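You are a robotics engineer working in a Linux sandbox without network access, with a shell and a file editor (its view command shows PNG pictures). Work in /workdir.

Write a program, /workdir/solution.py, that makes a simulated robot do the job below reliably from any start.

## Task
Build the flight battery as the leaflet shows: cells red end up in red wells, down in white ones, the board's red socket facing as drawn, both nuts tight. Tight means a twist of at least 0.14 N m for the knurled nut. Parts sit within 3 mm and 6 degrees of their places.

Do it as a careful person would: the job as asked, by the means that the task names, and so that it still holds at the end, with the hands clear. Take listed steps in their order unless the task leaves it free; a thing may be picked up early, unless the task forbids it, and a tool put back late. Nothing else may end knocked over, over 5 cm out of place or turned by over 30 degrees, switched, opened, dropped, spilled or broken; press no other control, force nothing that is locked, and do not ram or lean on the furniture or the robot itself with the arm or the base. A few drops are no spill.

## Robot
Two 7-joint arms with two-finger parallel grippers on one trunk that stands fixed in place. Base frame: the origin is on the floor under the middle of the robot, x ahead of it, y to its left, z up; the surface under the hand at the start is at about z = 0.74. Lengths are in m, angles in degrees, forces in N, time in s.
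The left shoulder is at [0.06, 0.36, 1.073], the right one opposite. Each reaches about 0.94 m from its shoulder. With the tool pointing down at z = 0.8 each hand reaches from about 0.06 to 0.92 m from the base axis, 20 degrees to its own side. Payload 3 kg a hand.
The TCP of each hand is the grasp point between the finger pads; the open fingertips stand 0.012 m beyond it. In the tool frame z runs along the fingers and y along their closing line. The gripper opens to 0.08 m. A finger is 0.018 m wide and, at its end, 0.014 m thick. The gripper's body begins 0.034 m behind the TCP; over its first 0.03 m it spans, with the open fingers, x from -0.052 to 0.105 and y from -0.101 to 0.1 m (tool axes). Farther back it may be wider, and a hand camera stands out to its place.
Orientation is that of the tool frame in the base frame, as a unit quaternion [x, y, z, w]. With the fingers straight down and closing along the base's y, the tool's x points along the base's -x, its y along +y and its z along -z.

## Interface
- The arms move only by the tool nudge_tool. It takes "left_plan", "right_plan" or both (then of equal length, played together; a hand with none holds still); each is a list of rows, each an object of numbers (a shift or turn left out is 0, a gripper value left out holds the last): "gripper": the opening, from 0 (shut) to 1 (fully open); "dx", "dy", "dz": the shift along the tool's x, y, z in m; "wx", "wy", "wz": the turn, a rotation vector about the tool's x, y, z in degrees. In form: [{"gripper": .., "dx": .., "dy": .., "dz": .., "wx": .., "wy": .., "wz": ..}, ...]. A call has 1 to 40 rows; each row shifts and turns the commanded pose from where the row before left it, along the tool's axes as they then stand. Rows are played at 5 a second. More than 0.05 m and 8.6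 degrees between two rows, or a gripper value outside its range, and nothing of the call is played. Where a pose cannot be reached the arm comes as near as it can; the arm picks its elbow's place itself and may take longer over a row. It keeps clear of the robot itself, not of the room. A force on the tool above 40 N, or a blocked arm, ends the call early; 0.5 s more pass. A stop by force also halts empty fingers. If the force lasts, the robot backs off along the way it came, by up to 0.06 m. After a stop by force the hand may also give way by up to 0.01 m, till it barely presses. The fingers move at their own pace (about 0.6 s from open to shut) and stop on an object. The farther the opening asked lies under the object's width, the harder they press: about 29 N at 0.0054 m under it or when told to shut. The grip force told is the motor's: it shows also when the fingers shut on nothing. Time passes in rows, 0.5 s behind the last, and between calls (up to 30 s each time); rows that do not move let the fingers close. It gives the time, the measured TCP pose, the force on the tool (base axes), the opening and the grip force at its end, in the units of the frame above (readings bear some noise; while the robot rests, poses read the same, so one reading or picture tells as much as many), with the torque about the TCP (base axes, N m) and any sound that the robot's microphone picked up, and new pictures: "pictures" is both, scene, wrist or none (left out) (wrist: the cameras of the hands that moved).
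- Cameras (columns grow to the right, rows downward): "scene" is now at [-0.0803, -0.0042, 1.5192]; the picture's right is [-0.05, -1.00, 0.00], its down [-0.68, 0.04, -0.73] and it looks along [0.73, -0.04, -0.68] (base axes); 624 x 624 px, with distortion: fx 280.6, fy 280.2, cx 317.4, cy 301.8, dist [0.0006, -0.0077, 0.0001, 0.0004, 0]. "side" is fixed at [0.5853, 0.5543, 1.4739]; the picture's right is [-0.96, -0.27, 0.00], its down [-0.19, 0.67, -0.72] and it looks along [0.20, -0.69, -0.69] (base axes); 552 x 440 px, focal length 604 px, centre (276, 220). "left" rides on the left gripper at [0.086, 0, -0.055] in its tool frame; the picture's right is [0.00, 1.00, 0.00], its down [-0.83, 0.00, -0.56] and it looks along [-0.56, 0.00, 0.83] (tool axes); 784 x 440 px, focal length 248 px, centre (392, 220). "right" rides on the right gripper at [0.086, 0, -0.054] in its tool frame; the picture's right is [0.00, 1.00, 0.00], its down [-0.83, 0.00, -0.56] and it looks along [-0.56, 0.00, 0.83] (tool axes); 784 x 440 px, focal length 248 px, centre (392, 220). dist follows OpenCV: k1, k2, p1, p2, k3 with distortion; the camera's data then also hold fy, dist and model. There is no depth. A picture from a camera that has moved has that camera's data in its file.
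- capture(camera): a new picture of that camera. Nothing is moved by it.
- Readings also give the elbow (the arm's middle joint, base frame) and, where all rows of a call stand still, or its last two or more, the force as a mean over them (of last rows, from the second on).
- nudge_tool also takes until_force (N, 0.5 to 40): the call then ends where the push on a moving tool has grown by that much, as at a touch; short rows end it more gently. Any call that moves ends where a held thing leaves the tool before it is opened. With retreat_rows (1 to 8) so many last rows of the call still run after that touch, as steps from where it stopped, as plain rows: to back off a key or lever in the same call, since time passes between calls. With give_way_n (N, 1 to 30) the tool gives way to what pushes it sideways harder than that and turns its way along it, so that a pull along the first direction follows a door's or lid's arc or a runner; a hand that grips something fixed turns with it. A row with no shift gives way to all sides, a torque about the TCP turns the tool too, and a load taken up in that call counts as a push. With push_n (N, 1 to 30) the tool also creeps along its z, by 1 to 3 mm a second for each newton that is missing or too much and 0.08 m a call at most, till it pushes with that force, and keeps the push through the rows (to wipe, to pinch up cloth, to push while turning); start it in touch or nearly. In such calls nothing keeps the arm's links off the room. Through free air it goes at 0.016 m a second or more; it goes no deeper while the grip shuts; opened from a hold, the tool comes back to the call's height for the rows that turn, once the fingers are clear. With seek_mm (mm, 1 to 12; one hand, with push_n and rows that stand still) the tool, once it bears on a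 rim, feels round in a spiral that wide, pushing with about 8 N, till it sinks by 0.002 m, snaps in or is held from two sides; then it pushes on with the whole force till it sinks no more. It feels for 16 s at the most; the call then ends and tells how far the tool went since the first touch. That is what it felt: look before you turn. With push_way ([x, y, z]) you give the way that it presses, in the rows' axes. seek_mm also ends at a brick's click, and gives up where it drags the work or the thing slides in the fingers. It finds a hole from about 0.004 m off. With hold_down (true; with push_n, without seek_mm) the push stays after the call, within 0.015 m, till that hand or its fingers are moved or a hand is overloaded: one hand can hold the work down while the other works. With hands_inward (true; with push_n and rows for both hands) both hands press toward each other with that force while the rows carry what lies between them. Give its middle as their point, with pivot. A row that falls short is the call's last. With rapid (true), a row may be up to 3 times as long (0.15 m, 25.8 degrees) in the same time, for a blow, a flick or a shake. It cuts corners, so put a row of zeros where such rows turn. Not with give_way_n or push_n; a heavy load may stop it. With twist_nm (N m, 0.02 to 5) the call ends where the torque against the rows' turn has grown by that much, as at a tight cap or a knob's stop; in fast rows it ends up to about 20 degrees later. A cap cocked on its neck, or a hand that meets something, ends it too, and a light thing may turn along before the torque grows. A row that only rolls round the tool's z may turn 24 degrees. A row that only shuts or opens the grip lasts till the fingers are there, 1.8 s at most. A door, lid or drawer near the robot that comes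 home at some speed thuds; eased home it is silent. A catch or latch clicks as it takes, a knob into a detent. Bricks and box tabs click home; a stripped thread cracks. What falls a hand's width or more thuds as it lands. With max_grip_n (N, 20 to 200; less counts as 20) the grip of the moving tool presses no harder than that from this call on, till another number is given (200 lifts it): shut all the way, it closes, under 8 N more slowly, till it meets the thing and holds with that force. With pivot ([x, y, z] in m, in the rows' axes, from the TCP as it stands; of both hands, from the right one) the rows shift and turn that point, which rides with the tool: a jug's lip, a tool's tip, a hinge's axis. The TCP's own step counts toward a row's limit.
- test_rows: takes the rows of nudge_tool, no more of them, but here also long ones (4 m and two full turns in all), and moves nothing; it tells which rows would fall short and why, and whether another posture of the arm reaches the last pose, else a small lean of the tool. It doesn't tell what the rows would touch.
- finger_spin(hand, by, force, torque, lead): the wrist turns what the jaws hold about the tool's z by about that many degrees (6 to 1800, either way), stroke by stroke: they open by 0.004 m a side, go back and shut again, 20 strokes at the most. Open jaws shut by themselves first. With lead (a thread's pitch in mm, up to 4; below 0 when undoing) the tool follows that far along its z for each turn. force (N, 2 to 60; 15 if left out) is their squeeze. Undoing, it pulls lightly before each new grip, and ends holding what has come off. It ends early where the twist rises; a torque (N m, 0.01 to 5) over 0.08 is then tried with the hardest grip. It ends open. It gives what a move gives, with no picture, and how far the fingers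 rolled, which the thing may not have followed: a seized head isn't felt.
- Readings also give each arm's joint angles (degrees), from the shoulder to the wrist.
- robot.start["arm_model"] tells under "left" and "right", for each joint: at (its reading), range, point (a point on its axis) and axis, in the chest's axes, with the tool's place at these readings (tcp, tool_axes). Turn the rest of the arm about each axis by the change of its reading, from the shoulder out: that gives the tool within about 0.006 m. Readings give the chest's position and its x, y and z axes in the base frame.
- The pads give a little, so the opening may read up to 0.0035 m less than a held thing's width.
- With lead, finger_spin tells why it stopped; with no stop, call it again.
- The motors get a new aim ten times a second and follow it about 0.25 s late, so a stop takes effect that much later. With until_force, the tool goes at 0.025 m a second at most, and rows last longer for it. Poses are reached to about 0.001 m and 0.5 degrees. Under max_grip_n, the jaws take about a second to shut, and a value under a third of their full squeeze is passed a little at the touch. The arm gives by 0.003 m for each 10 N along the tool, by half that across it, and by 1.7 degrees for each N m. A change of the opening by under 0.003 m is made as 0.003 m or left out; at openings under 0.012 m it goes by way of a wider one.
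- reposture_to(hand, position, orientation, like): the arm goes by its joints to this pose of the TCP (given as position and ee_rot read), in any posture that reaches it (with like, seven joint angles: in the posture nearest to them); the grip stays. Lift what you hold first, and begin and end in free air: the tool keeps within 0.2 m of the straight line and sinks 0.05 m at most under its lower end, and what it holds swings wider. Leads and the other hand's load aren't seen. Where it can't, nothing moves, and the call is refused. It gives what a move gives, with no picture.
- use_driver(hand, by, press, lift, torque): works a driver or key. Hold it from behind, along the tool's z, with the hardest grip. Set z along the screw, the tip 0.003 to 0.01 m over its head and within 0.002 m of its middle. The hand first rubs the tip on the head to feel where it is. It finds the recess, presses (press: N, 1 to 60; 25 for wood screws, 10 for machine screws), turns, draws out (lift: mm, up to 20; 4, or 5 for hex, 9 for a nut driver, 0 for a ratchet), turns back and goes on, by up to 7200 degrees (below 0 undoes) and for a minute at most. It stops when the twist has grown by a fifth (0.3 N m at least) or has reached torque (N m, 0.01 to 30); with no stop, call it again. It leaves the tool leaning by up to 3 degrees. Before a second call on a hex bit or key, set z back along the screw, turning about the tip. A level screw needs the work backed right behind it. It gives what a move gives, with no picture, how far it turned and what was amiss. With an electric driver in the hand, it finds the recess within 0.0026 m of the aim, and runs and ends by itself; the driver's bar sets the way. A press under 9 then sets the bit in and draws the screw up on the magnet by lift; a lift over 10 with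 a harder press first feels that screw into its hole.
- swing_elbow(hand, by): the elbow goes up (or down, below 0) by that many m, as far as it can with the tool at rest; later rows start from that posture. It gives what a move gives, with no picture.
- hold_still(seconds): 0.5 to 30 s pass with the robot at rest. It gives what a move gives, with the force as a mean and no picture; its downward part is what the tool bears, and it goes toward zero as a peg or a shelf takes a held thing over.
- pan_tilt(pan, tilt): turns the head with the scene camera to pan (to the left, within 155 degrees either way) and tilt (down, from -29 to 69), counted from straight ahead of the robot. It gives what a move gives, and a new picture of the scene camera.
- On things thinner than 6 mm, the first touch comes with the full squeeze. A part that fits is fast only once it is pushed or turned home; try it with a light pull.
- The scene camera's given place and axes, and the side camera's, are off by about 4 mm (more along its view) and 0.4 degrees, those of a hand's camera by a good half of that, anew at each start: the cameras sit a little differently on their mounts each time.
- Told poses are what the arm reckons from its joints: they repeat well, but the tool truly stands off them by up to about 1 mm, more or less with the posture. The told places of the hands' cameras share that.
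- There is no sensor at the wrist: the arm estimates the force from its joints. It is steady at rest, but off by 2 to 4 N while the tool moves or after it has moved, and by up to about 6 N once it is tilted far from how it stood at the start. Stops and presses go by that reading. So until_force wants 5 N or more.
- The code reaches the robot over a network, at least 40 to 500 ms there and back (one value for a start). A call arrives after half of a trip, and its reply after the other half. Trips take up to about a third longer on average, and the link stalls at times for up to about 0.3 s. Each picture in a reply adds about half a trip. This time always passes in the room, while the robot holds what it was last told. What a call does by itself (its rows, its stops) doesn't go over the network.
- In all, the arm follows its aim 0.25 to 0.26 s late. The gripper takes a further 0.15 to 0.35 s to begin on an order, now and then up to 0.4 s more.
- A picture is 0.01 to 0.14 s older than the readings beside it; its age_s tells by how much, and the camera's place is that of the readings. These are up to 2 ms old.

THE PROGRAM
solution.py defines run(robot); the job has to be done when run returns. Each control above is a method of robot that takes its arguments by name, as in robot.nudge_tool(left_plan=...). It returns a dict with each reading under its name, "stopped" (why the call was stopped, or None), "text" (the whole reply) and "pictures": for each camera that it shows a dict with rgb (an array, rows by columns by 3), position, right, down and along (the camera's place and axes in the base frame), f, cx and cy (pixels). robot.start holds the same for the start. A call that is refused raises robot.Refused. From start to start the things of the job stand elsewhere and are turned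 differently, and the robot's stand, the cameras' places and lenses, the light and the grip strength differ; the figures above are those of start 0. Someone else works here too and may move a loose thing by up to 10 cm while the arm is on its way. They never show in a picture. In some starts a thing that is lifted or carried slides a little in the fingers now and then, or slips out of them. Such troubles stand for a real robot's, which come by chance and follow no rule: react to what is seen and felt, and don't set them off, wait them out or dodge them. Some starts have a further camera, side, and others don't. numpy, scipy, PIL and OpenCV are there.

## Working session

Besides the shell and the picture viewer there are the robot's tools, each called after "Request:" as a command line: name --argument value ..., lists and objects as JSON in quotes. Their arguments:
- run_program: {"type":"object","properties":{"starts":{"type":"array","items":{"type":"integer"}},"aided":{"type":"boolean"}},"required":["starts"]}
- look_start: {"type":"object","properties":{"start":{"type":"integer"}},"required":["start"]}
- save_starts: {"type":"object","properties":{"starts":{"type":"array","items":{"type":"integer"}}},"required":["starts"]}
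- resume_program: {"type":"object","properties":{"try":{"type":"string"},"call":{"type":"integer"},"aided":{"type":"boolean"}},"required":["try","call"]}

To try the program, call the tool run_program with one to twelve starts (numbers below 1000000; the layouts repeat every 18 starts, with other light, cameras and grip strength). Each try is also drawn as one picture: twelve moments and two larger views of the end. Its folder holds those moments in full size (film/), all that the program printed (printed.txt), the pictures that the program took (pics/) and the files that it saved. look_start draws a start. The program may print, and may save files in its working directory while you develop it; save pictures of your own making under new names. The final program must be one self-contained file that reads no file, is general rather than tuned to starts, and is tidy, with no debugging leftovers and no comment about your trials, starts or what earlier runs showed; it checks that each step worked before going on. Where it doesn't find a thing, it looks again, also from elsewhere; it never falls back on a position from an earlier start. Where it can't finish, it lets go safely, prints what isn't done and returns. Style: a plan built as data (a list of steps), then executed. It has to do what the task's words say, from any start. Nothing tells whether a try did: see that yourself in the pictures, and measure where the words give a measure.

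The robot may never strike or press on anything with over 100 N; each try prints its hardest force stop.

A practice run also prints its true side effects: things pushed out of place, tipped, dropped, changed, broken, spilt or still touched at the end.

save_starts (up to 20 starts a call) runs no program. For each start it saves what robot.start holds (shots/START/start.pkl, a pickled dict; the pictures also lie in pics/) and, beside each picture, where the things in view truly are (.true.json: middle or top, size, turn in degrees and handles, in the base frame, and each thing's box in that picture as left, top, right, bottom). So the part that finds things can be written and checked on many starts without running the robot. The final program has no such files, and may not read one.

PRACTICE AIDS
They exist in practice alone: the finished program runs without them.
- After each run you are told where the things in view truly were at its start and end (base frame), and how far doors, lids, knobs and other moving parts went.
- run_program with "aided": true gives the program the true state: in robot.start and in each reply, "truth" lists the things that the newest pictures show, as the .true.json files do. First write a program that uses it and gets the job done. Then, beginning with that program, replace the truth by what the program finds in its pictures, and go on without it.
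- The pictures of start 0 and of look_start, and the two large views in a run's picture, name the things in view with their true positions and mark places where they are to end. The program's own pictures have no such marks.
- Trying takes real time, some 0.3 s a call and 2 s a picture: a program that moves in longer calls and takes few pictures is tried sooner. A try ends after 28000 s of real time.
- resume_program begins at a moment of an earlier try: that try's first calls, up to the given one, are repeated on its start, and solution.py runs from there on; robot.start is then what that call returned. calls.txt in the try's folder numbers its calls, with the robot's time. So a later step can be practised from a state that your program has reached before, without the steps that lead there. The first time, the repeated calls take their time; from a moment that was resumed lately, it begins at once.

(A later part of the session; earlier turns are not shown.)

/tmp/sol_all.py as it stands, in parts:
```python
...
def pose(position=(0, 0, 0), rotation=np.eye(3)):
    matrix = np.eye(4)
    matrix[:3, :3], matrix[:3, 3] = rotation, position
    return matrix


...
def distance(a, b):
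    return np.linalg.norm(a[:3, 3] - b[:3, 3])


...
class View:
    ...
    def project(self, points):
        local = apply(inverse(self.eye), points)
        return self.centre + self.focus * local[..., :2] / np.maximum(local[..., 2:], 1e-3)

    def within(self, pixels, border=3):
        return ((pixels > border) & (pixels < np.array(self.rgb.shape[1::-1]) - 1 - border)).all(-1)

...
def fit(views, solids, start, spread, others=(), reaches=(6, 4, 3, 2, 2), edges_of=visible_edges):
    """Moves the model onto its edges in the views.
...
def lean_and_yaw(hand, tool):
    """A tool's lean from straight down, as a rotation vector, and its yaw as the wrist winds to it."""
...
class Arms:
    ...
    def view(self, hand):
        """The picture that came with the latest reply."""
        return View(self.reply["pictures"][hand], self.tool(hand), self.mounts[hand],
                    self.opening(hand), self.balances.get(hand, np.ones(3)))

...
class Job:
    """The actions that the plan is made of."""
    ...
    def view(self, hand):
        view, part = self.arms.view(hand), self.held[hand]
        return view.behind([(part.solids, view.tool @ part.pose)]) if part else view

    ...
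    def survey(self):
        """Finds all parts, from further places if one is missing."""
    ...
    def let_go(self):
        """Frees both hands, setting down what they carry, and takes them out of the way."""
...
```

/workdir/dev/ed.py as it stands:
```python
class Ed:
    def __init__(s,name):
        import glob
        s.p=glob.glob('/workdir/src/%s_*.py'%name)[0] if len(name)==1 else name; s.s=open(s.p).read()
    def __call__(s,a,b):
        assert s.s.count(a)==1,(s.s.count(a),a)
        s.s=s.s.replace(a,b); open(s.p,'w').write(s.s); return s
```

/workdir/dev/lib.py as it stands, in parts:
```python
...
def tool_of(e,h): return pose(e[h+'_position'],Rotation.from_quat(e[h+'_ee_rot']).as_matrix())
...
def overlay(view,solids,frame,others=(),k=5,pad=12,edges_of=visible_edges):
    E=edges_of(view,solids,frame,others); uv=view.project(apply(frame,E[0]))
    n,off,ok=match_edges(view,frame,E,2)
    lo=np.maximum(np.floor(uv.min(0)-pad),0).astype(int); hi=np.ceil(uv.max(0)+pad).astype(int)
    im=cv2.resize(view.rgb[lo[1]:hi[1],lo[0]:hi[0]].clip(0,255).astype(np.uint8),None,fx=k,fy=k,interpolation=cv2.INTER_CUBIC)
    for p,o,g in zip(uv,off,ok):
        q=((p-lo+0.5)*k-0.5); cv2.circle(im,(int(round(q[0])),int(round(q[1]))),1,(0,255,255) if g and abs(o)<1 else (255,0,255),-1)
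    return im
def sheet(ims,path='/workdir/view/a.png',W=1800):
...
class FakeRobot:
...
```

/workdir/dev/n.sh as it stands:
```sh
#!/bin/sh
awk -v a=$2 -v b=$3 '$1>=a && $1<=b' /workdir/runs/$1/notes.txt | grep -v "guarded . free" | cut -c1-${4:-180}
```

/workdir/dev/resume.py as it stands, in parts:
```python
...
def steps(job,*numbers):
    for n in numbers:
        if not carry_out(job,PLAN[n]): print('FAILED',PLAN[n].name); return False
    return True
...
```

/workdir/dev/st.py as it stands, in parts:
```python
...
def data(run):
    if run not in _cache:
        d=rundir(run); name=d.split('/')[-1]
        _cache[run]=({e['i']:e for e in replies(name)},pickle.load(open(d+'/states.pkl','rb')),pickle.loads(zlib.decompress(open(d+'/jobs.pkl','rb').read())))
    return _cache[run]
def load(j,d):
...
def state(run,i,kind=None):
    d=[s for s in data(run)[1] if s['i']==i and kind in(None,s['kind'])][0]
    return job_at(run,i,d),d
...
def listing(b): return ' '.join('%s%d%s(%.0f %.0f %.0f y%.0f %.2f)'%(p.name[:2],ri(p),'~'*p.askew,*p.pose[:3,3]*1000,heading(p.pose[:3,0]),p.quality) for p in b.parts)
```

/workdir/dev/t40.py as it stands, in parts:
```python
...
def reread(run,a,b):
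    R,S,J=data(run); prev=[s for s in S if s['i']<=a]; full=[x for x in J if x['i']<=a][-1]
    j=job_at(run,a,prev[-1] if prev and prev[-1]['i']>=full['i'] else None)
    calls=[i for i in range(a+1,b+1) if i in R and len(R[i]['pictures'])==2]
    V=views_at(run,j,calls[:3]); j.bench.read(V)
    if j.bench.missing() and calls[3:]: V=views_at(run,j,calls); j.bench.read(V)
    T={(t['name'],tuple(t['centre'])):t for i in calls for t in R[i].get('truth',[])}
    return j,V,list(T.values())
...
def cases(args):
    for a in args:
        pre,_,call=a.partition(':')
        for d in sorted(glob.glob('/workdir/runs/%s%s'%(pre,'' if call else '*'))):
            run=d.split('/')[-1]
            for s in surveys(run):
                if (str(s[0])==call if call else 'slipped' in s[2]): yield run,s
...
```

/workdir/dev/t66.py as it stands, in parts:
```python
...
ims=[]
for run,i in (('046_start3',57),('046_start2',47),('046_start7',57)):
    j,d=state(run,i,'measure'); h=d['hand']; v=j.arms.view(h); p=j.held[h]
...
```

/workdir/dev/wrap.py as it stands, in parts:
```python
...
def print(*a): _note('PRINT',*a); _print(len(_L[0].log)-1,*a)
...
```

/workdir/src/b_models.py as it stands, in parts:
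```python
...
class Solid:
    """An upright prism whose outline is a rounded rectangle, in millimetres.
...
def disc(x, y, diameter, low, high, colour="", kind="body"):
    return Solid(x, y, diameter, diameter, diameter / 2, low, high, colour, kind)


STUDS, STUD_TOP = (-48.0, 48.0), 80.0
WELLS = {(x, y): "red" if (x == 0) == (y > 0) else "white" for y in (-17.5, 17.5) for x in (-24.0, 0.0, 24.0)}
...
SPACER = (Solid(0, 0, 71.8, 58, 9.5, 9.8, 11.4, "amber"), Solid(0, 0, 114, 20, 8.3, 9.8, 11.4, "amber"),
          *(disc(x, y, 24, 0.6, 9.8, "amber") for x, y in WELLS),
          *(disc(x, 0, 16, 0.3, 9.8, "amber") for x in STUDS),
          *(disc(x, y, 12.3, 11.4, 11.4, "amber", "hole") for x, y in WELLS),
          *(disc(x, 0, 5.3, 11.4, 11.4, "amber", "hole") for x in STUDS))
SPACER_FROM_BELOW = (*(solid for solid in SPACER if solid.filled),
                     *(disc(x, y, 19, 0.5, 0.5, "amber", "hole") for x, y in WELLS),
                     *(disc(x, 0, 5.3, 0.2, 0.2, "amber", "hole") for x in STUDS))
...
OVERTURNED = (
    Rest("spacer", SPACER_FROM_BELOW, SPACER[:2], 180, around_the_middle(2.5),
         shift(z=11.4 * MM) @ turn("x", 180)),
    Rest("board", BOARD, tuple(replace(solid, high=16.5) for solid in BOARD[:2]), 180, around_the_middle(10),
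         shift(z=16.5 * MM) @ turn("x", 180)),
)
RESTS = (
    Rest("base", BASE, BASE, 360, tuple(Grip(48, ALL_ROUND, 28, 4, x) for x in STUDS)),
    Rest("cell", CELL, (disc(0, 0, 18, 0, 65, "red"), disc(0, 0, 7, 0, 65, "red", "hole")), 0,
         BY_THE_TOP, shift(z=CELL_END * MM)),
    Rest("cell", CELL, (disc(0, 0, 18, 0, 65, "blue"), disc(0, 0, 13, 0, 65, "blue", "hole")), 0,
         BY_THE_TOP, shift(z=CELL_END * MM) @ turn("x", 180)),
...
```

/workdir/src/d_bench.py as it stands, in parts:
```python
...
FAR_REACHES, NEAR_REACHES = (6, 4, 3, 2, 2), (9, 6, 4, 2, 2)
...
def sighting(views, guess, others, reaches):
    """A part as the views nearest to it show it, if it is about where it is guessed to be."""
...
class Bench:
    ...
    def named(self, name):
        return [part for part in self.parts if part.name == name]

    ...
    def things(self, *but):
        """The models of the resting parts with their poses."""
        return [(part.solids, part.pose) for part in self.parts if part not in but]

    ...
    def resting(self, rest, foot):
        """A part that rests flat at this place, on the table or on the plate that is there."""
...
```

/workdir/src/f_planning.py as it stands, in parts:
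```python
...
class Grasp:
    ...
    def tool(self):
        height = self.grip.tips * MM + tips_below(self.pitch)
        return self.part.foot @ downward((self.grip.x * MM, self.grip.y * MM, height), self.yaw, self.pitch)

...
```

```bash
cd /workdir/dev; grep "STEP" ../runs/047_start200/notes.txt | cut -c1-100; tail -n 75 ../runs/045_start200/calls.txt | cut -c1-110 | head -30
```

```text
   0 STEP find the parts t 0.0 real 0
   5 STEP set up the base t 16.3 real 11
  15 STEP cell red end up in the well at (-24, -17.5) t 35.9 real 21
  27 STEP cell red end up in the well at (24, -17.5) t 67.4 real 39
  38 STEP cell red end up in the well at (0, 17.5) t 90.4 real 52
  49 STEP cell red end down in the well at (0, -17.5) t 116.0 real 67
  60 STEP cell red end down in the well at (-24, 17.5) t 138.2 real 79
  71 STEP cell red end down in the well at (24, 17.5) t 162.9 real 92
  91 STEP spacer t 212.4 real 120
 102 STEP board t 234.3 real 135
 113 STEP screw nut 1 on t 258.7 real 148
 150 STEP screw nut 2 on t 359.0 real 219
 188 STEP turn nut 1 down to the board t 459.6 real 296
 225 STEP tighten nut 2 t 522.2 real 372
 285 STEP tighten nut 1 t 608.3 real 469
 325 STEP hands clear t 670.3 real 530
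258 651.5 s nudge_tool
259 658.7 s nudge_tool
260 660.7 s nudge_tool
261 661.5 s nudge_tool
262 665.1 s nudge_tool
263 667.3 s nudge_tool
264 668.7 s nudge_tool
265 669.9 s nudge_tool
266 671.1 s nudge_tool
267 674.7 s nudge_tool
268 677.7 s nudge_tool
269 680.2 s nudge_tool
270 682.9 s nudge_tool
271 689.7 s nudge_tool
272 691.6 s nudge_tool
273 693.5 s reposture_to
274 694.3 s nudge_tool
275 697.9 s nudge_tool
276 700.1 s nudge_tool
277 705.5 s nudge_tool
278 706.8 s nudge_tool
279 708.0 s nudge_tool
280 713.4 s nudge_tool
281 715.6 s reposture_to
282 718.6 s nudge_tool
283 721.1 s nudge_tool
284 723.6 s nudge_tool
285 730.7 s nudge_tool
286 732.7 s nudge_tool
287 733.5 s nudge_tool
```

View /workdir/runs/045_start200/film.png

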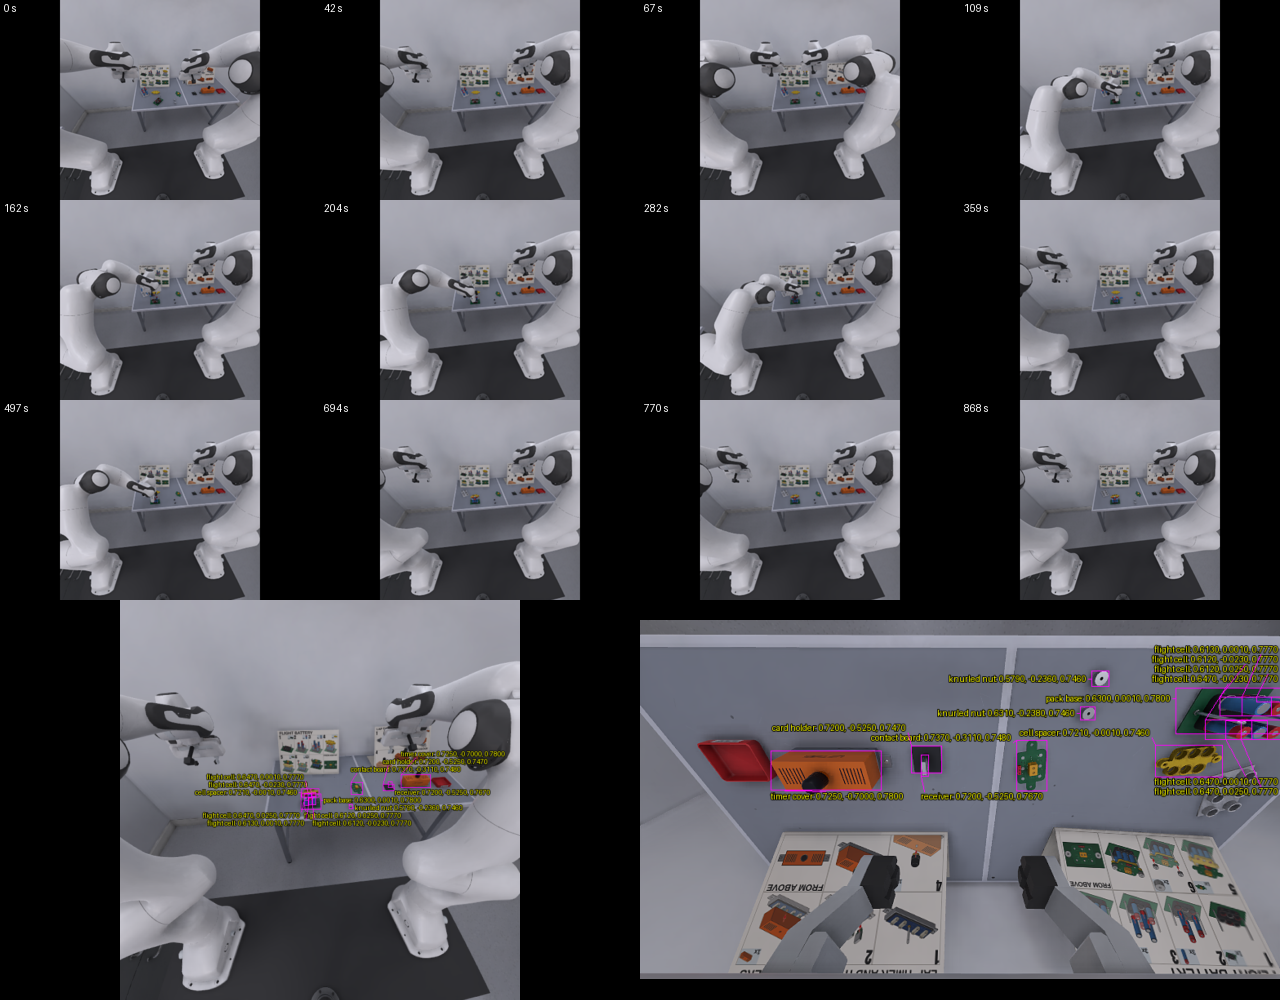

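```bash
cd /workdir/dev; cat > e9.py <<'E'
def experiment(job):
    job.let_go(); job.survey()
    steps(job,8,9)
E
python3 resume.py 047_start200 91 e9.py
```

```text
state of call 91 step 8
```

Request:
resume_program --try "045_start200" --call 273

```text
start 200: the program ran to its end; ended at 816 s after 46 calls; force stops 0; side effects: none; picture: runs/048_start200/film.png
truly, at the start (base frame, m): pack base middle [0.631, -0.038, 0.78], turned 138.0 degrees; flight cell middle [0.752, 0.134, 0.776], turned -69.0 degrees; flight cell middle [0.767, 0.095, 0.776], turned -19.0 degrees; flight cell middle [0.791, 0.15, 0.776], turned 31.0 degrees; flight cell middle [0.806, 0.11, 0.776], turned 81.0 degrees; flight cell middle [0.83, 0.165, 0.776], turned 131.0 degrees; flight cell middle [0.846, 0.126, 0.776], turned -179.0 degrees; cell spacer middle [0.797, -0.016, 0.746], turned -96.0 degrees; contact board middle [0.737, -0.311, 0.748], turned 10.0 degrees; knurled nut middle [0.631, -0.238, 0.746], turned -96.0 degrees; knurled nut middle [0.579, -0.236, 0.746], turned -33.0 degrees; receiver middle [0.72, -0.525, 0.767], turned -90.0 degrees; card holder middle [0.72, -0.525, 0.747], turned -90.0 degrees; cell holder middle [0.799, 0.13, 0.748], turned -69.0 degrees
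truly, at the end (base frame, m): pack base middle [0.63, 0.001, 0.78], turned 90.0 degrees; flight cell middle [0.647, -0.023, 0.777], turned -39.0 degrees; flight cell middle [0.647, 0.001, 0.777], turned -49.0 degrees; flight cell middle [0.612, 0.025, 0.777], turned -142.0 degrees; flight cell middle [0.647, 0.025, 0.777], turned 7.0 degrees; flight cell middle [0.612, -0.023, 0.777], turned 56.0 degrees; flight cell middle [0.613, 0.001, 0.777], turned 122.0 degrees; cell spacer middle [0.63, 0.001, 0.806], turned 90.0 degrees; contact board middle [0.63, 0.001, 0.82], turned 90.0 degrees; knurled nut middle [0.631, -0.238, 0.746], turned -96.0 degrees; knurled nut middle [0.579, -0.236, 0.746], turned -33.0 degrees; cell holder middle [0.799, 0.13, 0.748], turned -69.0 degrees; flight battery leaflet middle [1.013, -0.019, 0.873], turned -94.0 degrees
13 spacer: the spacer slipped out of the left hand
```

```bash
cd /workdir/dev; ./n.sh 048_start200 0 50 200
```

```text
   6  survey missing [] ba0(630 0 740 0.79) sp8(722 -1 751 0.76) bo5(736 -312 740 0.82) nu6(630 -238 740 1.00) nu6(578 -237 740 1.00)
   6 STEP spacer t 715.9 real 16
   8   locate spacer q0.73 n252/1  [721.7  -1.3 751.1] y97.0 t[ 0. -0.] moved [-0.2 -0.3 -0.2] 
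   8  grasp left spacer 8 x 0 w 72 tips 2.5 yaw 90 pitch 0
  11  took w 70.2 N 36.7
  13 PRINT spacer: the spacer slipped out of the left hand
  21  survey missing [] ba0(630 1 740 0.75) sp4(679 69 740 0.83) bo5(737 -312 740 0.80) nu6(631 -238 740 1.00) nu6(578 -236 740 1.00)
  23   locate base q0.93 n82/17  [629.6   1.2 740.1] y90.1 t[0. 0.] moved [0.  0.4 0.1] 
  23   seated spacer False q0.02 n6/18 [0.1 0.5 0.6]
  25   locate spacer q0.95 n286/8 ASKEW [677.6  69.2 743.6] y171.1 t[1.5 7.1] moved [-1.3 -0.1  3.6] 
  25  grasp left spacer 4 x 0 w 72 tips 2 yaw 90 pitch 0
  28  took w 70.7 N 36.9
  29   measure l spacer q0.83 n176/1 [-24.2   0.1  13.5] moved [0.1 0.1 0.1] [-0.4  0.1  0.3] z 833.6 
  29   locate base q0.69 n317/1  [630.1   0.7 740.4] y89.8 t[0. 0.] moved [ 0.5 -0.5  0.4] 
  31   measure l spacer q0.82 n174/1 [-24.3   0.2  13.5] moved [-0.  0.  0.] [ 0.1 -0.  -0.1] z 826.8 
  31   locate base q0.71 n304/1  [629.3   0.8 740. ] y89.6 t[0. 0.] moved [-0.8  0.1 -0.4] 
  32    guarded l stop off [ 0.7 -0.4  2.9] F [-2.4, -0.7, 0.6]
  34   locate base q0.81 n432/1  [629.6   0.8 739.8] y90.0 t[ 0. -0.] moved [ 0.3  0.  -0.2] 
  34   seated spacer True q0.87 n228/2 [ 0.1 -0.1 -0.1]
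  34 STEP board t 786.5 real 52
  37   locate board q0.90 n277/1  [ 736.8 -311.5  739.7] y10.0 t[0. 0.] moved [-0.   0.2 -0.3] 
  37  grasp right board 5 x 0.0 w 24 tips 5 yaw 90 pitch 0
  40  took w 23.0 N 36.7
  41   measure r board q0.85 n167/1 [-0.   0.1 18.7] moved [ 0.3 -0.   0.2] [ 0.2 -0.1 -0.4] z 833.1 
  41   locate base q0.75 n270/1  [629.6   0.5 739.5] y89.9 t[ 0. -0.] moved [-0.  -0.3 -0.3] 
  43   measure r board q0.80 n158/1 [-0.   0.1 18.7] moved [0. 0. 0.] [ 0.1 -0.  -0. ] z 825.1 
  43   locate base q0.67 n228/1  [629.6   0.4 739.5] y89.8 t[ 0. -0.] moved [ 0.1 -0.   0. ] 
  46   locate base q0.70 n343/1  [629.7   1.  739.9] y89.9 t[0. 0.] moved [0.1 0.5 0.4] 
  46   seated board True q0.94 n185/2 [-0.3  0.2 -0.4]
```

```bash
cd /workdir/dev; python3 - <<'E'
from st import *
R=data('048_start200')[0]
for i in range(8,15):
    e=R[i]; print(i,e['call'],round(e['t'],1),e['stopped'],np.array(e['left_position'])*1000,e['left_gripper_width'],lean_and_yaw('left',tool_of(e,'left')),len(e['args'].get('left_plan',[])),e['left_contact_force'])
E
ls ../runs/048_start200/film ../runs/048_start200/pics | head -40
```

```text
8 nudge_tool 722.3 None [748.8   2.  850.4] 0.0796 (array([-0.34, -0.02,  0.  ]), np.float64(-172.7758500297676)) 24 [-1.3, -0.9, -0.5]
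../runs/048_start200/film:
00_0s.png
01_42s.png
02_67s.png
03_109s.png
04_141s.png
05_204s.png
06_253s.png
07_359s.png
08_447s.png
09_622s.png
10_734s.png
11_816s.png

../runs/048_start200/pics:
323_left.json
323_left.png
323_right.json
323_right.png
324_left.json
324_left.png
324_right.json
324_right.png
325_left.json
325_left.png
325_right.json
325_right.png
330_left.json
330_left.png
340_left.json
340_left.png
340_right.json
340_right.png
341_left.json
341_left.png
341_right.json
341_right.png
342_left.json
342_left.png
342_right.jsonTraceback (most recent call last):
  File "<stdin>", line 4, in <module>
KeyError: 9
```

```bash
cd /workdir/dev; python3 - <<'E'
from st import *
R=pickle.load(open('../runs/048_start200/log.pkl','rb'))
for i in range(8,15):
    e=R[i]; print(i,e['call'],round(e['t'],1),e['stopped'],np.array(e['left_position'])*1000,e['left_gripper_width'],lean_and_yaw('left',tool_of(e,'left')),len(e['args'].get('left_plan',[])),e['left_contact_force'])
E
```

```text
8 nudge_tool 722.3 None [748.8   2.  850.4] 0.0796 (array([-0.34, -0.02,  0.  ]), np.float64(-172.7758500297676)) 24 [-1.3, -0.9, -0.5]
9 nudge_tool 723.1 None [745.7   1.6 850.5] 0.0796 (array([ 0.24, -0.21,  0.  ]), np.float64(-172.66149180872117)) 1 [-2.0, 0.8, 0.6]
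10 nudge_tool 727.7 None [746.4   1.6 754.7] 0.0796 (array([ 0.24, -0.22,  0.  ]), np.float64(-173.23342476543655)) 20 [0.1, -0.2, -0.1]
11 nudge_tool 729.3 None [746.3   1.7 754.4] 0.0702 (array([ 0.24, -0.22,  0.  ]), np.float64(-173.23342476543655)) 1 [0.0, -0.2, -0.2]
12 nudge_tool 733.7 stopped in row 18 (left hand): the held thing left the tool; the commanded pose is now the measured one [683.  101.  879.5] 0.0 (array([-0.35,  0.1 ,  0.  ]), np.float64(-68.39728722492103)) 27 [-1.5, 0.1, -0.2]
13 nudge_tool 735.3 None [683.  101.  879.6] 0.0 (array([-0.19,  0.13,  0.  ]), np.float64(-68.2381256999256)) 5 [-1.8, -0.9, -0.3]
14 nudge_tool 736.8 None [683.  101.1 879.5] 0.0059 (array([-0.19,  0.13,  0.  ]), np.float64(-68.2381256999256)) 1 [-1.7, -0.9, -0.4]
```

Request:
resume_program --try "045_start200" --call 281

```text
start 200: the program ran to its end; ended at 1017 s after 109 calls; force stops 0; side effects: none; picture: runs/049_start200/film.png
truly, at the start (base frame, m): pack base middle [0.631, -0.038, 0.78], turned 138.0 degrees; flight cell middle [0.752, 0.134, 0.776], turned -69.0 degrees; flight cell middle [0.767, 0.095, 0.776], turned -19.0 degrees; flight cell middle [0.791, 0.15, 0.776], turned 31.0 degrees; flight cell middle [0.806, 0.11, 0.776], turned 81.0 degrees; flight cell middle [0.83, 0.165, 0.776], turned 131.0 degrees; flight cell middle [0.846, 0.126, 0.776], turned -179.0 degrees; cell spacer middle [0.797, -0.016, 0.746], turned -96.0 degrees; contact board middle [0.737, -0.311, 0.748], turned 10.0 degrees; knurled nut middle [0.631, -0.238, 0.746], turned -96.0 degrees; knurled nut middle [0.579, -0.236, 0.746], turned -33.0 degrees; receiver middle [0.72, -0.525, 0.767], turned -90.0 degrees; card holder middle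 [0.72, -0.525, 0.747], turned -90.0 degrees; cell holder middle [0.799, 0.13, 0.748], turned -69.0 degrees
truly, at the end (base frame, m): pack base middle [0.63, 0.001, 0.78], turned 90.0 degrees; flight cell middle [0.647, -0.023, 0.777], turned -39.0 degrees; flight cell middle [0.647, 0.001, 0.777], turned -49.0 degrees; flight cell middle [0.612, 0.025, 0.777], turned -142.0 degrees; flight cell middle [0.647, 0.025, 0.777], turned 7.0 degrees; flight cell middle [0.612, -0.023, 0.777], turned 56.0 degrees; flight cell middle [0.613, 0.001, 0.777], turned 122.0 degrees; cell spacer middle [0.63, 0.001, 0.806], turned 90.0 degrees; contact board middle [0.63, 0.001, 0.82], turned 90.0 degrees; knurled nut middle [0.631, -0.238, 0.746], turned -96.0 degrees; knurled nut middle [0.579, -0.236, 0.746], turned -33.0 degrees; cell holder middle [0.799, 0.13, 0.748], turned -69.0 degrees; flight battery leaflet middle [1.013, -0.019, 0.873], turned -94.0 degrees
12 spacer: the spacer has shifted in the left hand
38 spacer: the spacer has to be set down and taken anew
58 spacer: the spacer slipped out of the right hand
76 spacer: the spacer slipped out of the right hand
```

```bash
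cd /workdir/dev; ./n.sh 049_start200 0 70 200
```

```text
   5  survey missing [] ba0(630 1 740 0.79) sp8(721 -0 751 0.77) bo5(737 -312 740 0.79) nu6(631 -238 740 1.00) nu6(578 -236 740 1.00)
   5 STEP spacer t 736.0 real 17
   7   locate spacer q0.73 n251/1  [721.7  -1.  751.2] y97.0 t[-0. -0.] moved [ 0.8 -0.8 -0.2] 
   7  grasp left spacer 8 x 0 w 72 tips 2.5 yaw 90 pitch 0
  10  took w 70.2 N 37.1
  12   measure l spacer q0.37 n94/6 [-24.   -0.2   2.8] moved [0. 0. 0.] [0. 0. 0.] z 949.9 
  12 PRINT spacer: the spacer has shifted in the left hand
  14    guarded l stop off [ 0.5 -0.7 14.4] F [0.2, -0.5, 1.3]
  22  survey missing [] ba0(630 1 740 0.79) sp8(644 149 751 0.85) bo5(737 -312 740 0.81) nu6(631 -238 740 1.00) nu6(578 -236 740 1.00)
  24   locate base q0.93 n84/17  [629.6   0.4 740. ] y90.1 t[-0.  0.] moved [-0.2 -0.3  0.1] 
  24   seated spacer False q0.00 n0/18 [0. 0. 0.]
  26   locate spacer q0.80 n271/1  [644.2 149.1 750.9] y90.7 t[0. 0.] moved [-0.1 -0.4 -0.5] 
  26  grasp left spacer 8 x -26 w 58 tips 2.5 yaw 180 pitch 0
  29  took w 57.4 N 37.6
  31   measure l spacer q0.51 n163/6 [25.5  0.   3.7] moved [ 0.1 -0.   0.6] [ 0.3 -0.7  0.3] z 949.8 
  35  took w 57.6 N 36.5
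  38 PRINT spacer: the spacer has to be set down and taken anew
  40    guarded r stop off [ 0.6  0.6 14.8] F [1.0, -0.8, 0.6]
  48  survey missing [] ba0(629 0 740 0.79) sp4(705 -149 740 0.91) bo5(737 -312 740 0.82) nu6(631 -238 740 1.00) nu6(579 -236 740 1.00)
  50   locate base q0.91 n83/17  [629.2   0.9 740. ] y90.1 t[ 0. -0.] moved [-0.3  0.4  0.1] 
  50   seated spacer False q0.00 n0/18 [0. 0. 0.]
  53   locate spacer q0.97 n296/1  [ 704.4 -149.2  739.6] y89.4 t[0. 0.] moved [-0.2 -0.1 -0.4] 
  53  grasp right spacer 4 x 0.0 w 58 tips 2.5 yaw 0 pitch 0
  56  took w 57.6 N 36.4
  58 PRINT spacer: the spacer slipped out of the right hand
  66  survey missing [] ba0(629 1 740 0.77) sp4(713 -150 740 0.90) bo5(736 -312 740 0.78) nu6(630 -238 740 1.00) nu6(578 -237 740 1.00)
  68   locate base q0.82 n75/17  [630.1   0.9 740. ] y90.1 t[-0. -0.] moved [ 0.7 -0.1  0.1] 
  68   seated spacer False q0.00 n0/18 [0. 0. 0.]
```

```bash
cd /workdir/dev; cat > t68.py <<'E'
from st import *
filled=tuple(s for s in SPACER if s.filled)
ims=[]
for run,i in (('046_start3',57),('049_start200',12),('049_start200',31)):
    j,d=state(run,i,'measure'); h=d['hand']; v=j.arms.view(h); p=j.held[h]
    r=fit([v],filled,v.tool@p.pose,(2,1,2,2,2,2),j.bench.things(),NEAR_REACHES)
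    print(run,r.quality,r.count)
    im=overlay(v,filled,r.pose,k=3,pad=12); s=min(1,600/im.shape[1]); ims.append(cv2.resize(im,None,fx=s,fy=s,interpolation=cv2.INTER_AREA) if s<1 else im)
sheet(ims)
E
python3 t68.py
```

```text
046_start3 0.6475409836065574 79Traceback (most recent call last):
  File "/workdir/dev/t68.py", line 5, in <module>
    j,d=state(run,i,'measure'); h=d['hand']; v=j.arms.view(h); p=j.held[h]
        ~~~~~^^^^^^^^^^^^^^^^^
  File "/workdir/dev/st.py", line 35, in state
    return job_at(run,i,d),d
           ~~~~~~^^^^^^^^^
  File "/workdir/dev/st.py", line 25, in job_at
    R,S,J=data(run); j=Job(FakeRobot(R[0]))
                                     ~^^^
KeyError: 0
```

View /workdir/view/a.png

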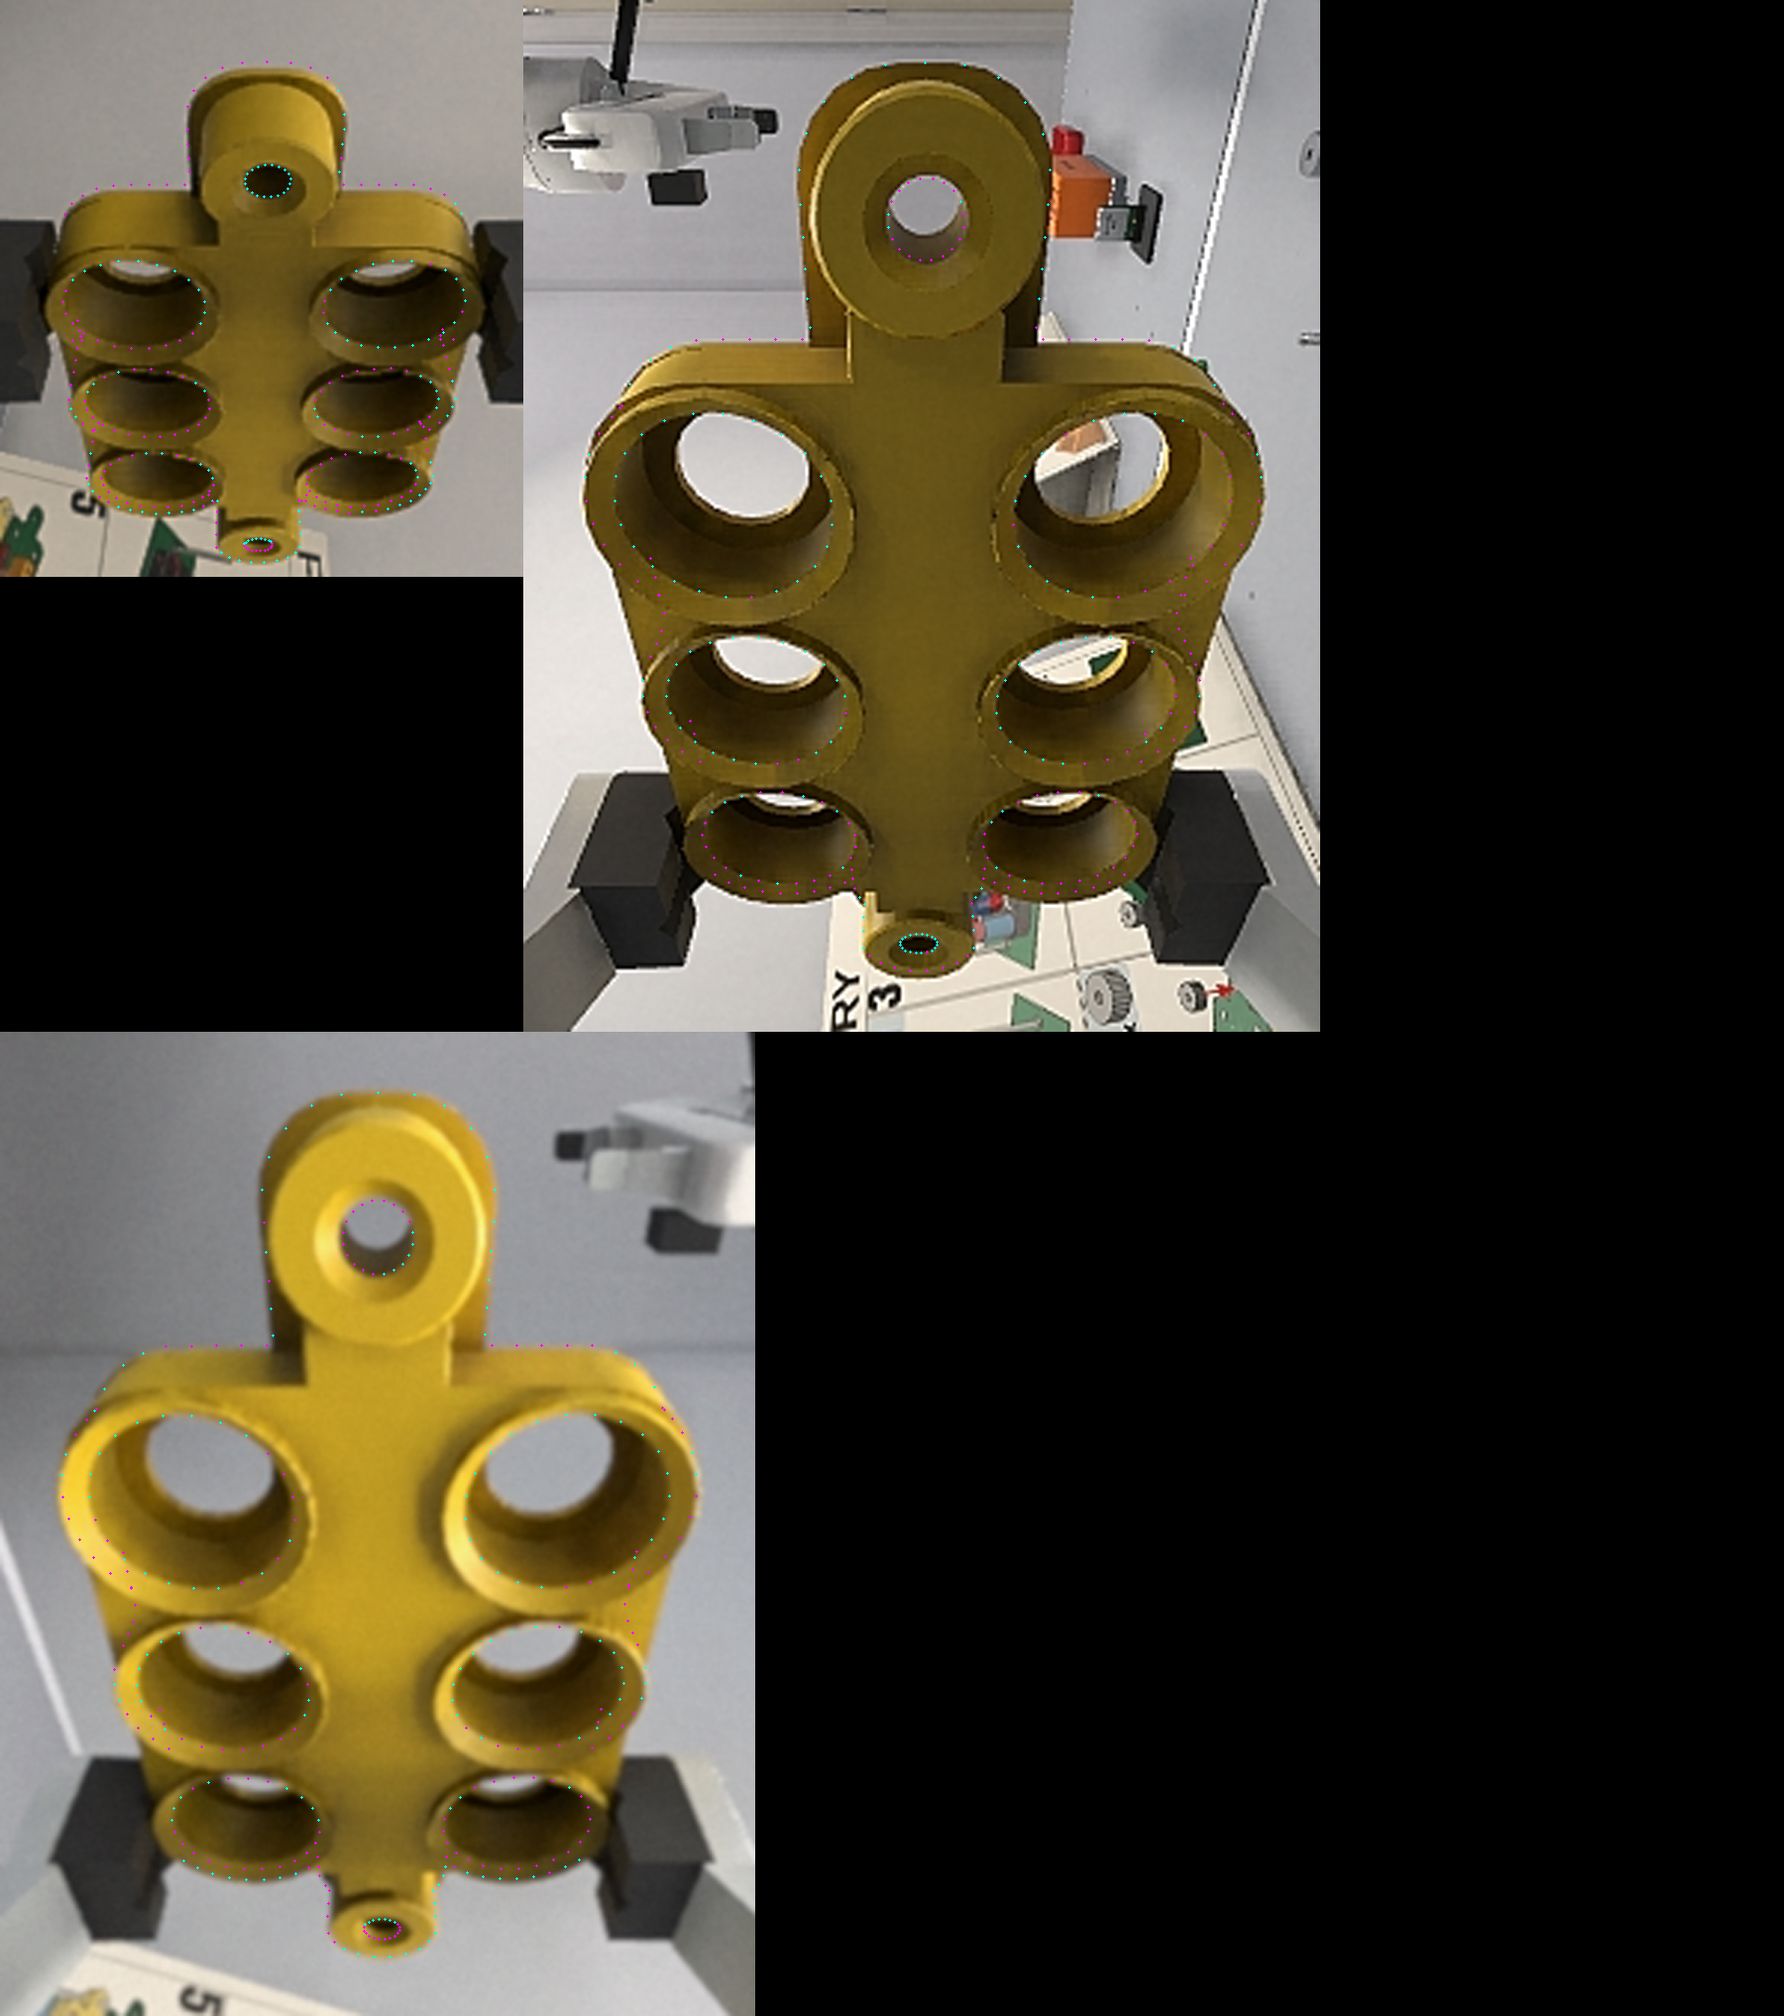

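```bash
cd /workdir/dev; python3 - <<'E'
from ed import Ed
Ed('st.py')("R,S,J=data(run); j=Job(FakeRobot(R[0]))","R,S,J=data(run); j=Job(FakeRobot(R[0] if 0 in R else [e for e in R.values() if len(e['pictures'])>1][0]))")
E
cat > t67.py <<'E'
from st import *
filled=tuple(s for s in SPACER if s.filled)
P=(Solid(0,0,71.8,58.6,10.5,9.8,11.4,'amber'),SPACER[1])
bores=lambda W,d=19,z=0.5:tuple(disc(x,y,d,z,z,'amber','hole') for x,y in W)
mid=[w for w in WELLS if w[0]==0]
sl=lambda z,d=24:(*(disc(x,y,d,z,9.8,'amber') for x,y in WELLS),*(disc(x,0,16,z,9.8,'amber') for x in STUDS))
V={'now':SPACER_FROM_BELOW,'sil':filled,'mid':filled+bores(mid),'nostud':filled+bores(WELLS),
   'P':P+filled[2:]+bores(WELLS),'z2':SPACER[:2]+sl(2.1)+bores(WELLS,19,2),'z1':SPACER[:2]+sl(1.3)+bores(WELLS,19,1.2),'18':filled+bores(WELLS,18.4),
   }
for run,i in (('046_start3',57),('046_start2',47),('046_start7',57),('049_start200',12),('049_start200',31)):
    out=[]
    for n,m in V.items():
        j,d=state(run,i,'measure'); h=d['hand']; v=j.arms.view(h); p=j.held[h]
        r=fit([v],m,v.tool@p.pose,(3,.5,3,1.5,4,2),j.bench.things(),NEAR_REACHES)
        out.append('%s %.2f'%(n,r.quality))
    print('hand',run,' | '.join(out))
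for run,i in (('046_start3',52),('046_start2',42),('046_start7',52),('049_start200',7),('049_start200',26),('046_start3',7),('046_start2',7),('046_start7',7),('049_start200',53)):
    out=[]
    j,d=state(run,i,'locate'); h=d['hand']; v=j.arms.view(h); p=j.bench.parts[d['part']]; foot=p.foot
    for n,m in [*V.items(),('UP',SPACER)]:
        rest=replace(OVERTURNED[0],solids=m) if n!='UP' else RESTS[4]
        s=sighting([v],j.bench.resting(rest,foot),j.bench.things(p),NEAR_REACHES)
        out.append('%s %.2f'%(n,s.quality))
    print('over' if p.rest in OVERTURNED else 'up  ',run,' | '.join(out))
E
python3 t67.py
```

```text
hand 046_start3 now 0.47 | sil 0.65 | mid 0.56 | nostud 0.46 | P 0.45 | z2 0.47 | z1 0.48 | 18 0.48
hand 046_start2 now 0.47 | sil 0.60 | mid 0.50 | nostud 0.47 | P 0.46 | z2 0.48 | z1 0.47 | 18 0.41
hand 046_start7 now 0.50 | sil 0.60 | mid 0.50 | nostud 0.52 | P 0.52 | z2 0.55 | z1 0.55 | 18 0.54
hand 049_start200 now 0.33 | sil 0.61 | mid 0.45 | nostud 0.33 | P 0.34 | z2 0.43 | z1 0.38 | 18 0.37
hand 049_start200 now 0.51 | sil 0.54 | mid 0.45 | nostud 0.53 | P 0.51 | z2 0.53 | z1 0.54 | 18 0.38
over 046_start3 now 0.77 | sil 0.75 | mid 0.70 | nostud 0.72 | P 0.73 | z2 0.78 | z1 0.82 | 18 0.79 | UP 0.47
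over 046_start2 now 0.81 | sil 0.62 | mid 0.69 | nostud 0.79 | P 0.81 | z2 0.80 | z1 0.79 | 18 0.77 | UP 0.49
over 046_start7 now 0.70 | sil 0.68 | mid 0.66 | nostud 0.66 | P 0.67 | z2 0.79 | z1 0.68 | 18 0.81 | UP 0.47
over 049_start200 now 0.73 | sil 0.73 | mid 0.68 | nostud 0.72 | P 0.70 | z2 0.81 | z1 0.80 | 18 0.73 | UP 0.36
over 049_start200 now 0.80 | sil 0.65 | mid 0.71 | nostud 0.80 | P 0.78 | z2 0.79 | z1 0.81 | 18 0.80 | UP 0.43
up   046_start3 now 0.25 | sil 0.40 | mid 0.27 | nostud 0.21 | P 0.22 | z2 0.19 | z1 0.21 | 18 0.24 | UP 0.94
up   046_start2 now 0.23 | sil 0.40 | mid 0.30 | nostud 0.21 | P 0.22 | z2 0.13 | z1 0.17 | 18 0.21 | UP 0.93
up   046_start7 now 0.28 | sil 0.48 | mid 0.36 | nostud 0.25 | P 0.22 | z2 0.21 | z1 0.19 | 18 0.24 | UP 0.87
up   049_start200 now 0.31 | sil 0.46 | mid 0.32 | nostud 0.22 | P 0.21 | z2 0.19 | z1 0.19 | 18 0.23 | UP 0.97
```

```bash
cd /workdir/dev; cat > t69.py <<'E'
from st import *
S=[]
for run,i in (('046_start3',57),('046_start2',47),('046_start7',57),('049_start200',12),('049_start200',31)):
    j,d=state(run,i,'measure'); h=d['hand']; S.append((j.arms.view(h),j.held[h].pose,j.bench.things()))
res=[]
for z,d,col,boss in itertools.product((1.5,2,2.5,3),(18.6,19,19.4),('amber',''),(0.3,)):
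    m=(*SPACER[:2],*(disc(x,y,24,z+0.1,9.8,col) for x,y in WELLS),*(disc(x,0,16,boss,9.8,'amber') for x in STUDS),*(disc(x,y,d,z,z,'amber','hole') for x,y in WELLS))
    q=[fit([v],m,v.tool@p,(3,.5,3,1.5,4,2),o,NEAR_REACHES).quality for v,p,o in S]
    res.append((np.mean(q)+min(q),z,d,col,np.round(q,2)))
for r in sorted(res,key=lambda r:-r[0])[:8]: print(r)
E
python3 t69.py
```

```text
(np.float64(1.2261856949712737), 1.5, 19, '', array([0.64, 0.63, 0.7 , 0.59, 0.61]))
(np.float64(1.1628168290337746), 2, 19, '', array([0.63, 0.6 , 0.65, 0.56, 0.59]))
(np.float64(1.0885646362027068), 1.5, 18.6, '', array([0.65, 0.56, 0.67, 0.59, 0.5 ]))
(np.float64(1.0866945348669108), 1.5, 19.4, '', array([0.58, 0.56, 0.61, 0.52, 0.56]))
(np.float64(1.0686754610122122), 2, 18.6, '', array([0.65, 0.51, 0.6 , 0.58, 0.5 ]))
(np.float64(1.0628173052721288), 2.5, 19, '', array([0.58, 0.51, 0.6 , 0.51, 0.55]))
(np.float64(1.0427125207141323), 2, 19.4, '', array([0.58, 0.53, 0.57, 0.5 , 0.55]))
(np.float64(1.0155649804577511), 2.5, 18.6, '', array([0.62, 0.47, 0.59, 0.56, 0.48]))
```

```bash
cd /workdir/dev; python3 - <<'E'
from ed import Ed
Ed('b')('''SPACER_FROM_BELOW = (*(solid for solid in SPACER if solid.filled),
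                     *(disc(x, y, 19, 0.5, 0.5, "amber", "hole") for x, y in WELLS),
                     *(disc(x, 0, 5.3, 0.2, 0.2, "amber", "hole") for x in STUDS))
''','''SPACER_FROM_BELOW = (*SPACER[:2], *(disc(x, y, 24, 1.6, 9.8) for x, y in WELLS),
                     *(disc(x, 0, 16, 0.3, 9.8, "amber") for x in STUDS),
                     *(disc(x, y, 19, 1.5, 1.5, "amber", "hole") for x, y in WELLS))
''')
E
python3 t67.py | cut -d'|' -f1,9; (time python3 t40.py 026_start74:133 047 030 | cut -c1-220) 2>&1 | tail -40
```

```text
hand 046_start3 now 0.64 
hand 046_start2 now 0.63 
hand 046_start7 now 0.70 
hand 049_start200 now 0.59 
hand 049_start200 now 0.61 
over 046_start3 now 0.88 | UP 0.47
over 046_start2 now 0.82 | UP 0.49
over 046_start7 now 0.80 | UP 0.47
over 049_start200 now 0.90 | UP 0.36
over 049_start200 now 0.84 | UP 0.43
up   046_start3 now 0.16 | UP 0.94
up   046_start2 now 0.12 | UP 0.93
up   046_start7 now 0.17 | UP 0.87
up   049_start200 now 0.16 | UP 0.97
030_start85 219 6 1s 
030_start86 159 6 1s 
030_start86 176 6 1s 
030_start86 193 6 1s 
030_start86 210 6 1s 
030_start86 227 6 6s BAD nu7 q0.55 e[ 30.  87. -70.] tilt 90/0
030_start87 22 12 12s ce1~ q0.70 e[ 3. -1.  1.] tilt 4/0 | MISSING ['cell']
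030_start87 53 12 11s MISSING ['cell']
030_start89 128 6 2s 
030_start89 145 6 2s 
030_start89 213 6 1s 
030_start90 68 6 4s 
030_start90 142 6 1s 
030_start90 159 6 1s 
030_start91 98 6 14s sp4~ q0.81 e[-0. -0.  0.] tilt 12/11 | BAD bo9 q0.48 e[-127.  141.    5.] tilt 180/0
030_start91 118 6 7s BAD sp4~ q0.45 e[-2. 10. 18.] tilt 59/63
030_start91 176 6 8s sp4~ q0.61 e[-0. -0. -0.] tilt 68/68
030_start92 56 6 4s 
030_start92 127 6 2s 
030_start92 192 6 1s 
030_start93 99 6 2s 
030_start93 116 6 2s 
030_start93 150 6 9s sp4~ q0.77 e[ 1. -2. -3.] tilt 0/0
030_start93 168 6 2s 
030_start93 186 6 2s 
030_start93 216 6 7s nu7 q0.86 e[-1. -1. -0.] tilt 90/90
030_start93 277 6 6s nu7 q0.63 e[-2.  0. -0.] tilt 90/90 | BAD nu7 q0.53 e[-45. 198.  -0.] tilt 90/90
030_start94 44 6 4s 
030_start94 61 6 4s ce3~ q0.76 e[-0.  0. -0.] tilt 113/113
030_start94 147 6 7s BAD bo5 q0.71 e[ 1. -1. -8.] tilt 0/8 | BAD nu7 q0.59 e[-7. -8.  4.] tilt 90/0
030_start94 176 6 1s 
030_start94 194 6 1s 
030_start95 140 6 1s 
030_start95 157 6 1s 
030_start95 174 6 1s 
030_start95 192 6 7s BAD nu6~ q0.69 e[-0.  7. -6.] tilt 10/0

real	3m18.031s
user	3m16.908s
sys	0m3.397s
```

```bash
cd /workdir/dev; nproc; python3 - <<'E'
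from t40 import *
for run,(a,b,why) in cases(['030_start91:98']):
    j,V,T=reread(run,a,b); print(listing(j.bench)); print([(t['name'],t['centre'],t['tilt']) for t in T if 'board' in t['name'] or 'spacer' in t['name']])
    p=j.bench.named('board')[0]
    near=sorted([v for v in V if v.within(v.project(p.pose[:3,3]))],key=lambda v:distance(v.eye,p.pose))[:3]
    sheet([overlay(v,p.solids,p.pose,j.bench.things(p),k=4,pad=25) for v in near])
E
```

```text
2
ba0(629 0 740 y-90 0.79) sp4~(745 -221 751 y73 0.81) bo9(627 -35 761 y1 0.48) nu6(672 -404 740 y0 1.00) nu6(651 -140 740 y-0 0.98)
[('cell spacer', [0.746, -0.222, 0.756], 11), ('contact board', [0.754, -0.176, 0.748], 0)]
```

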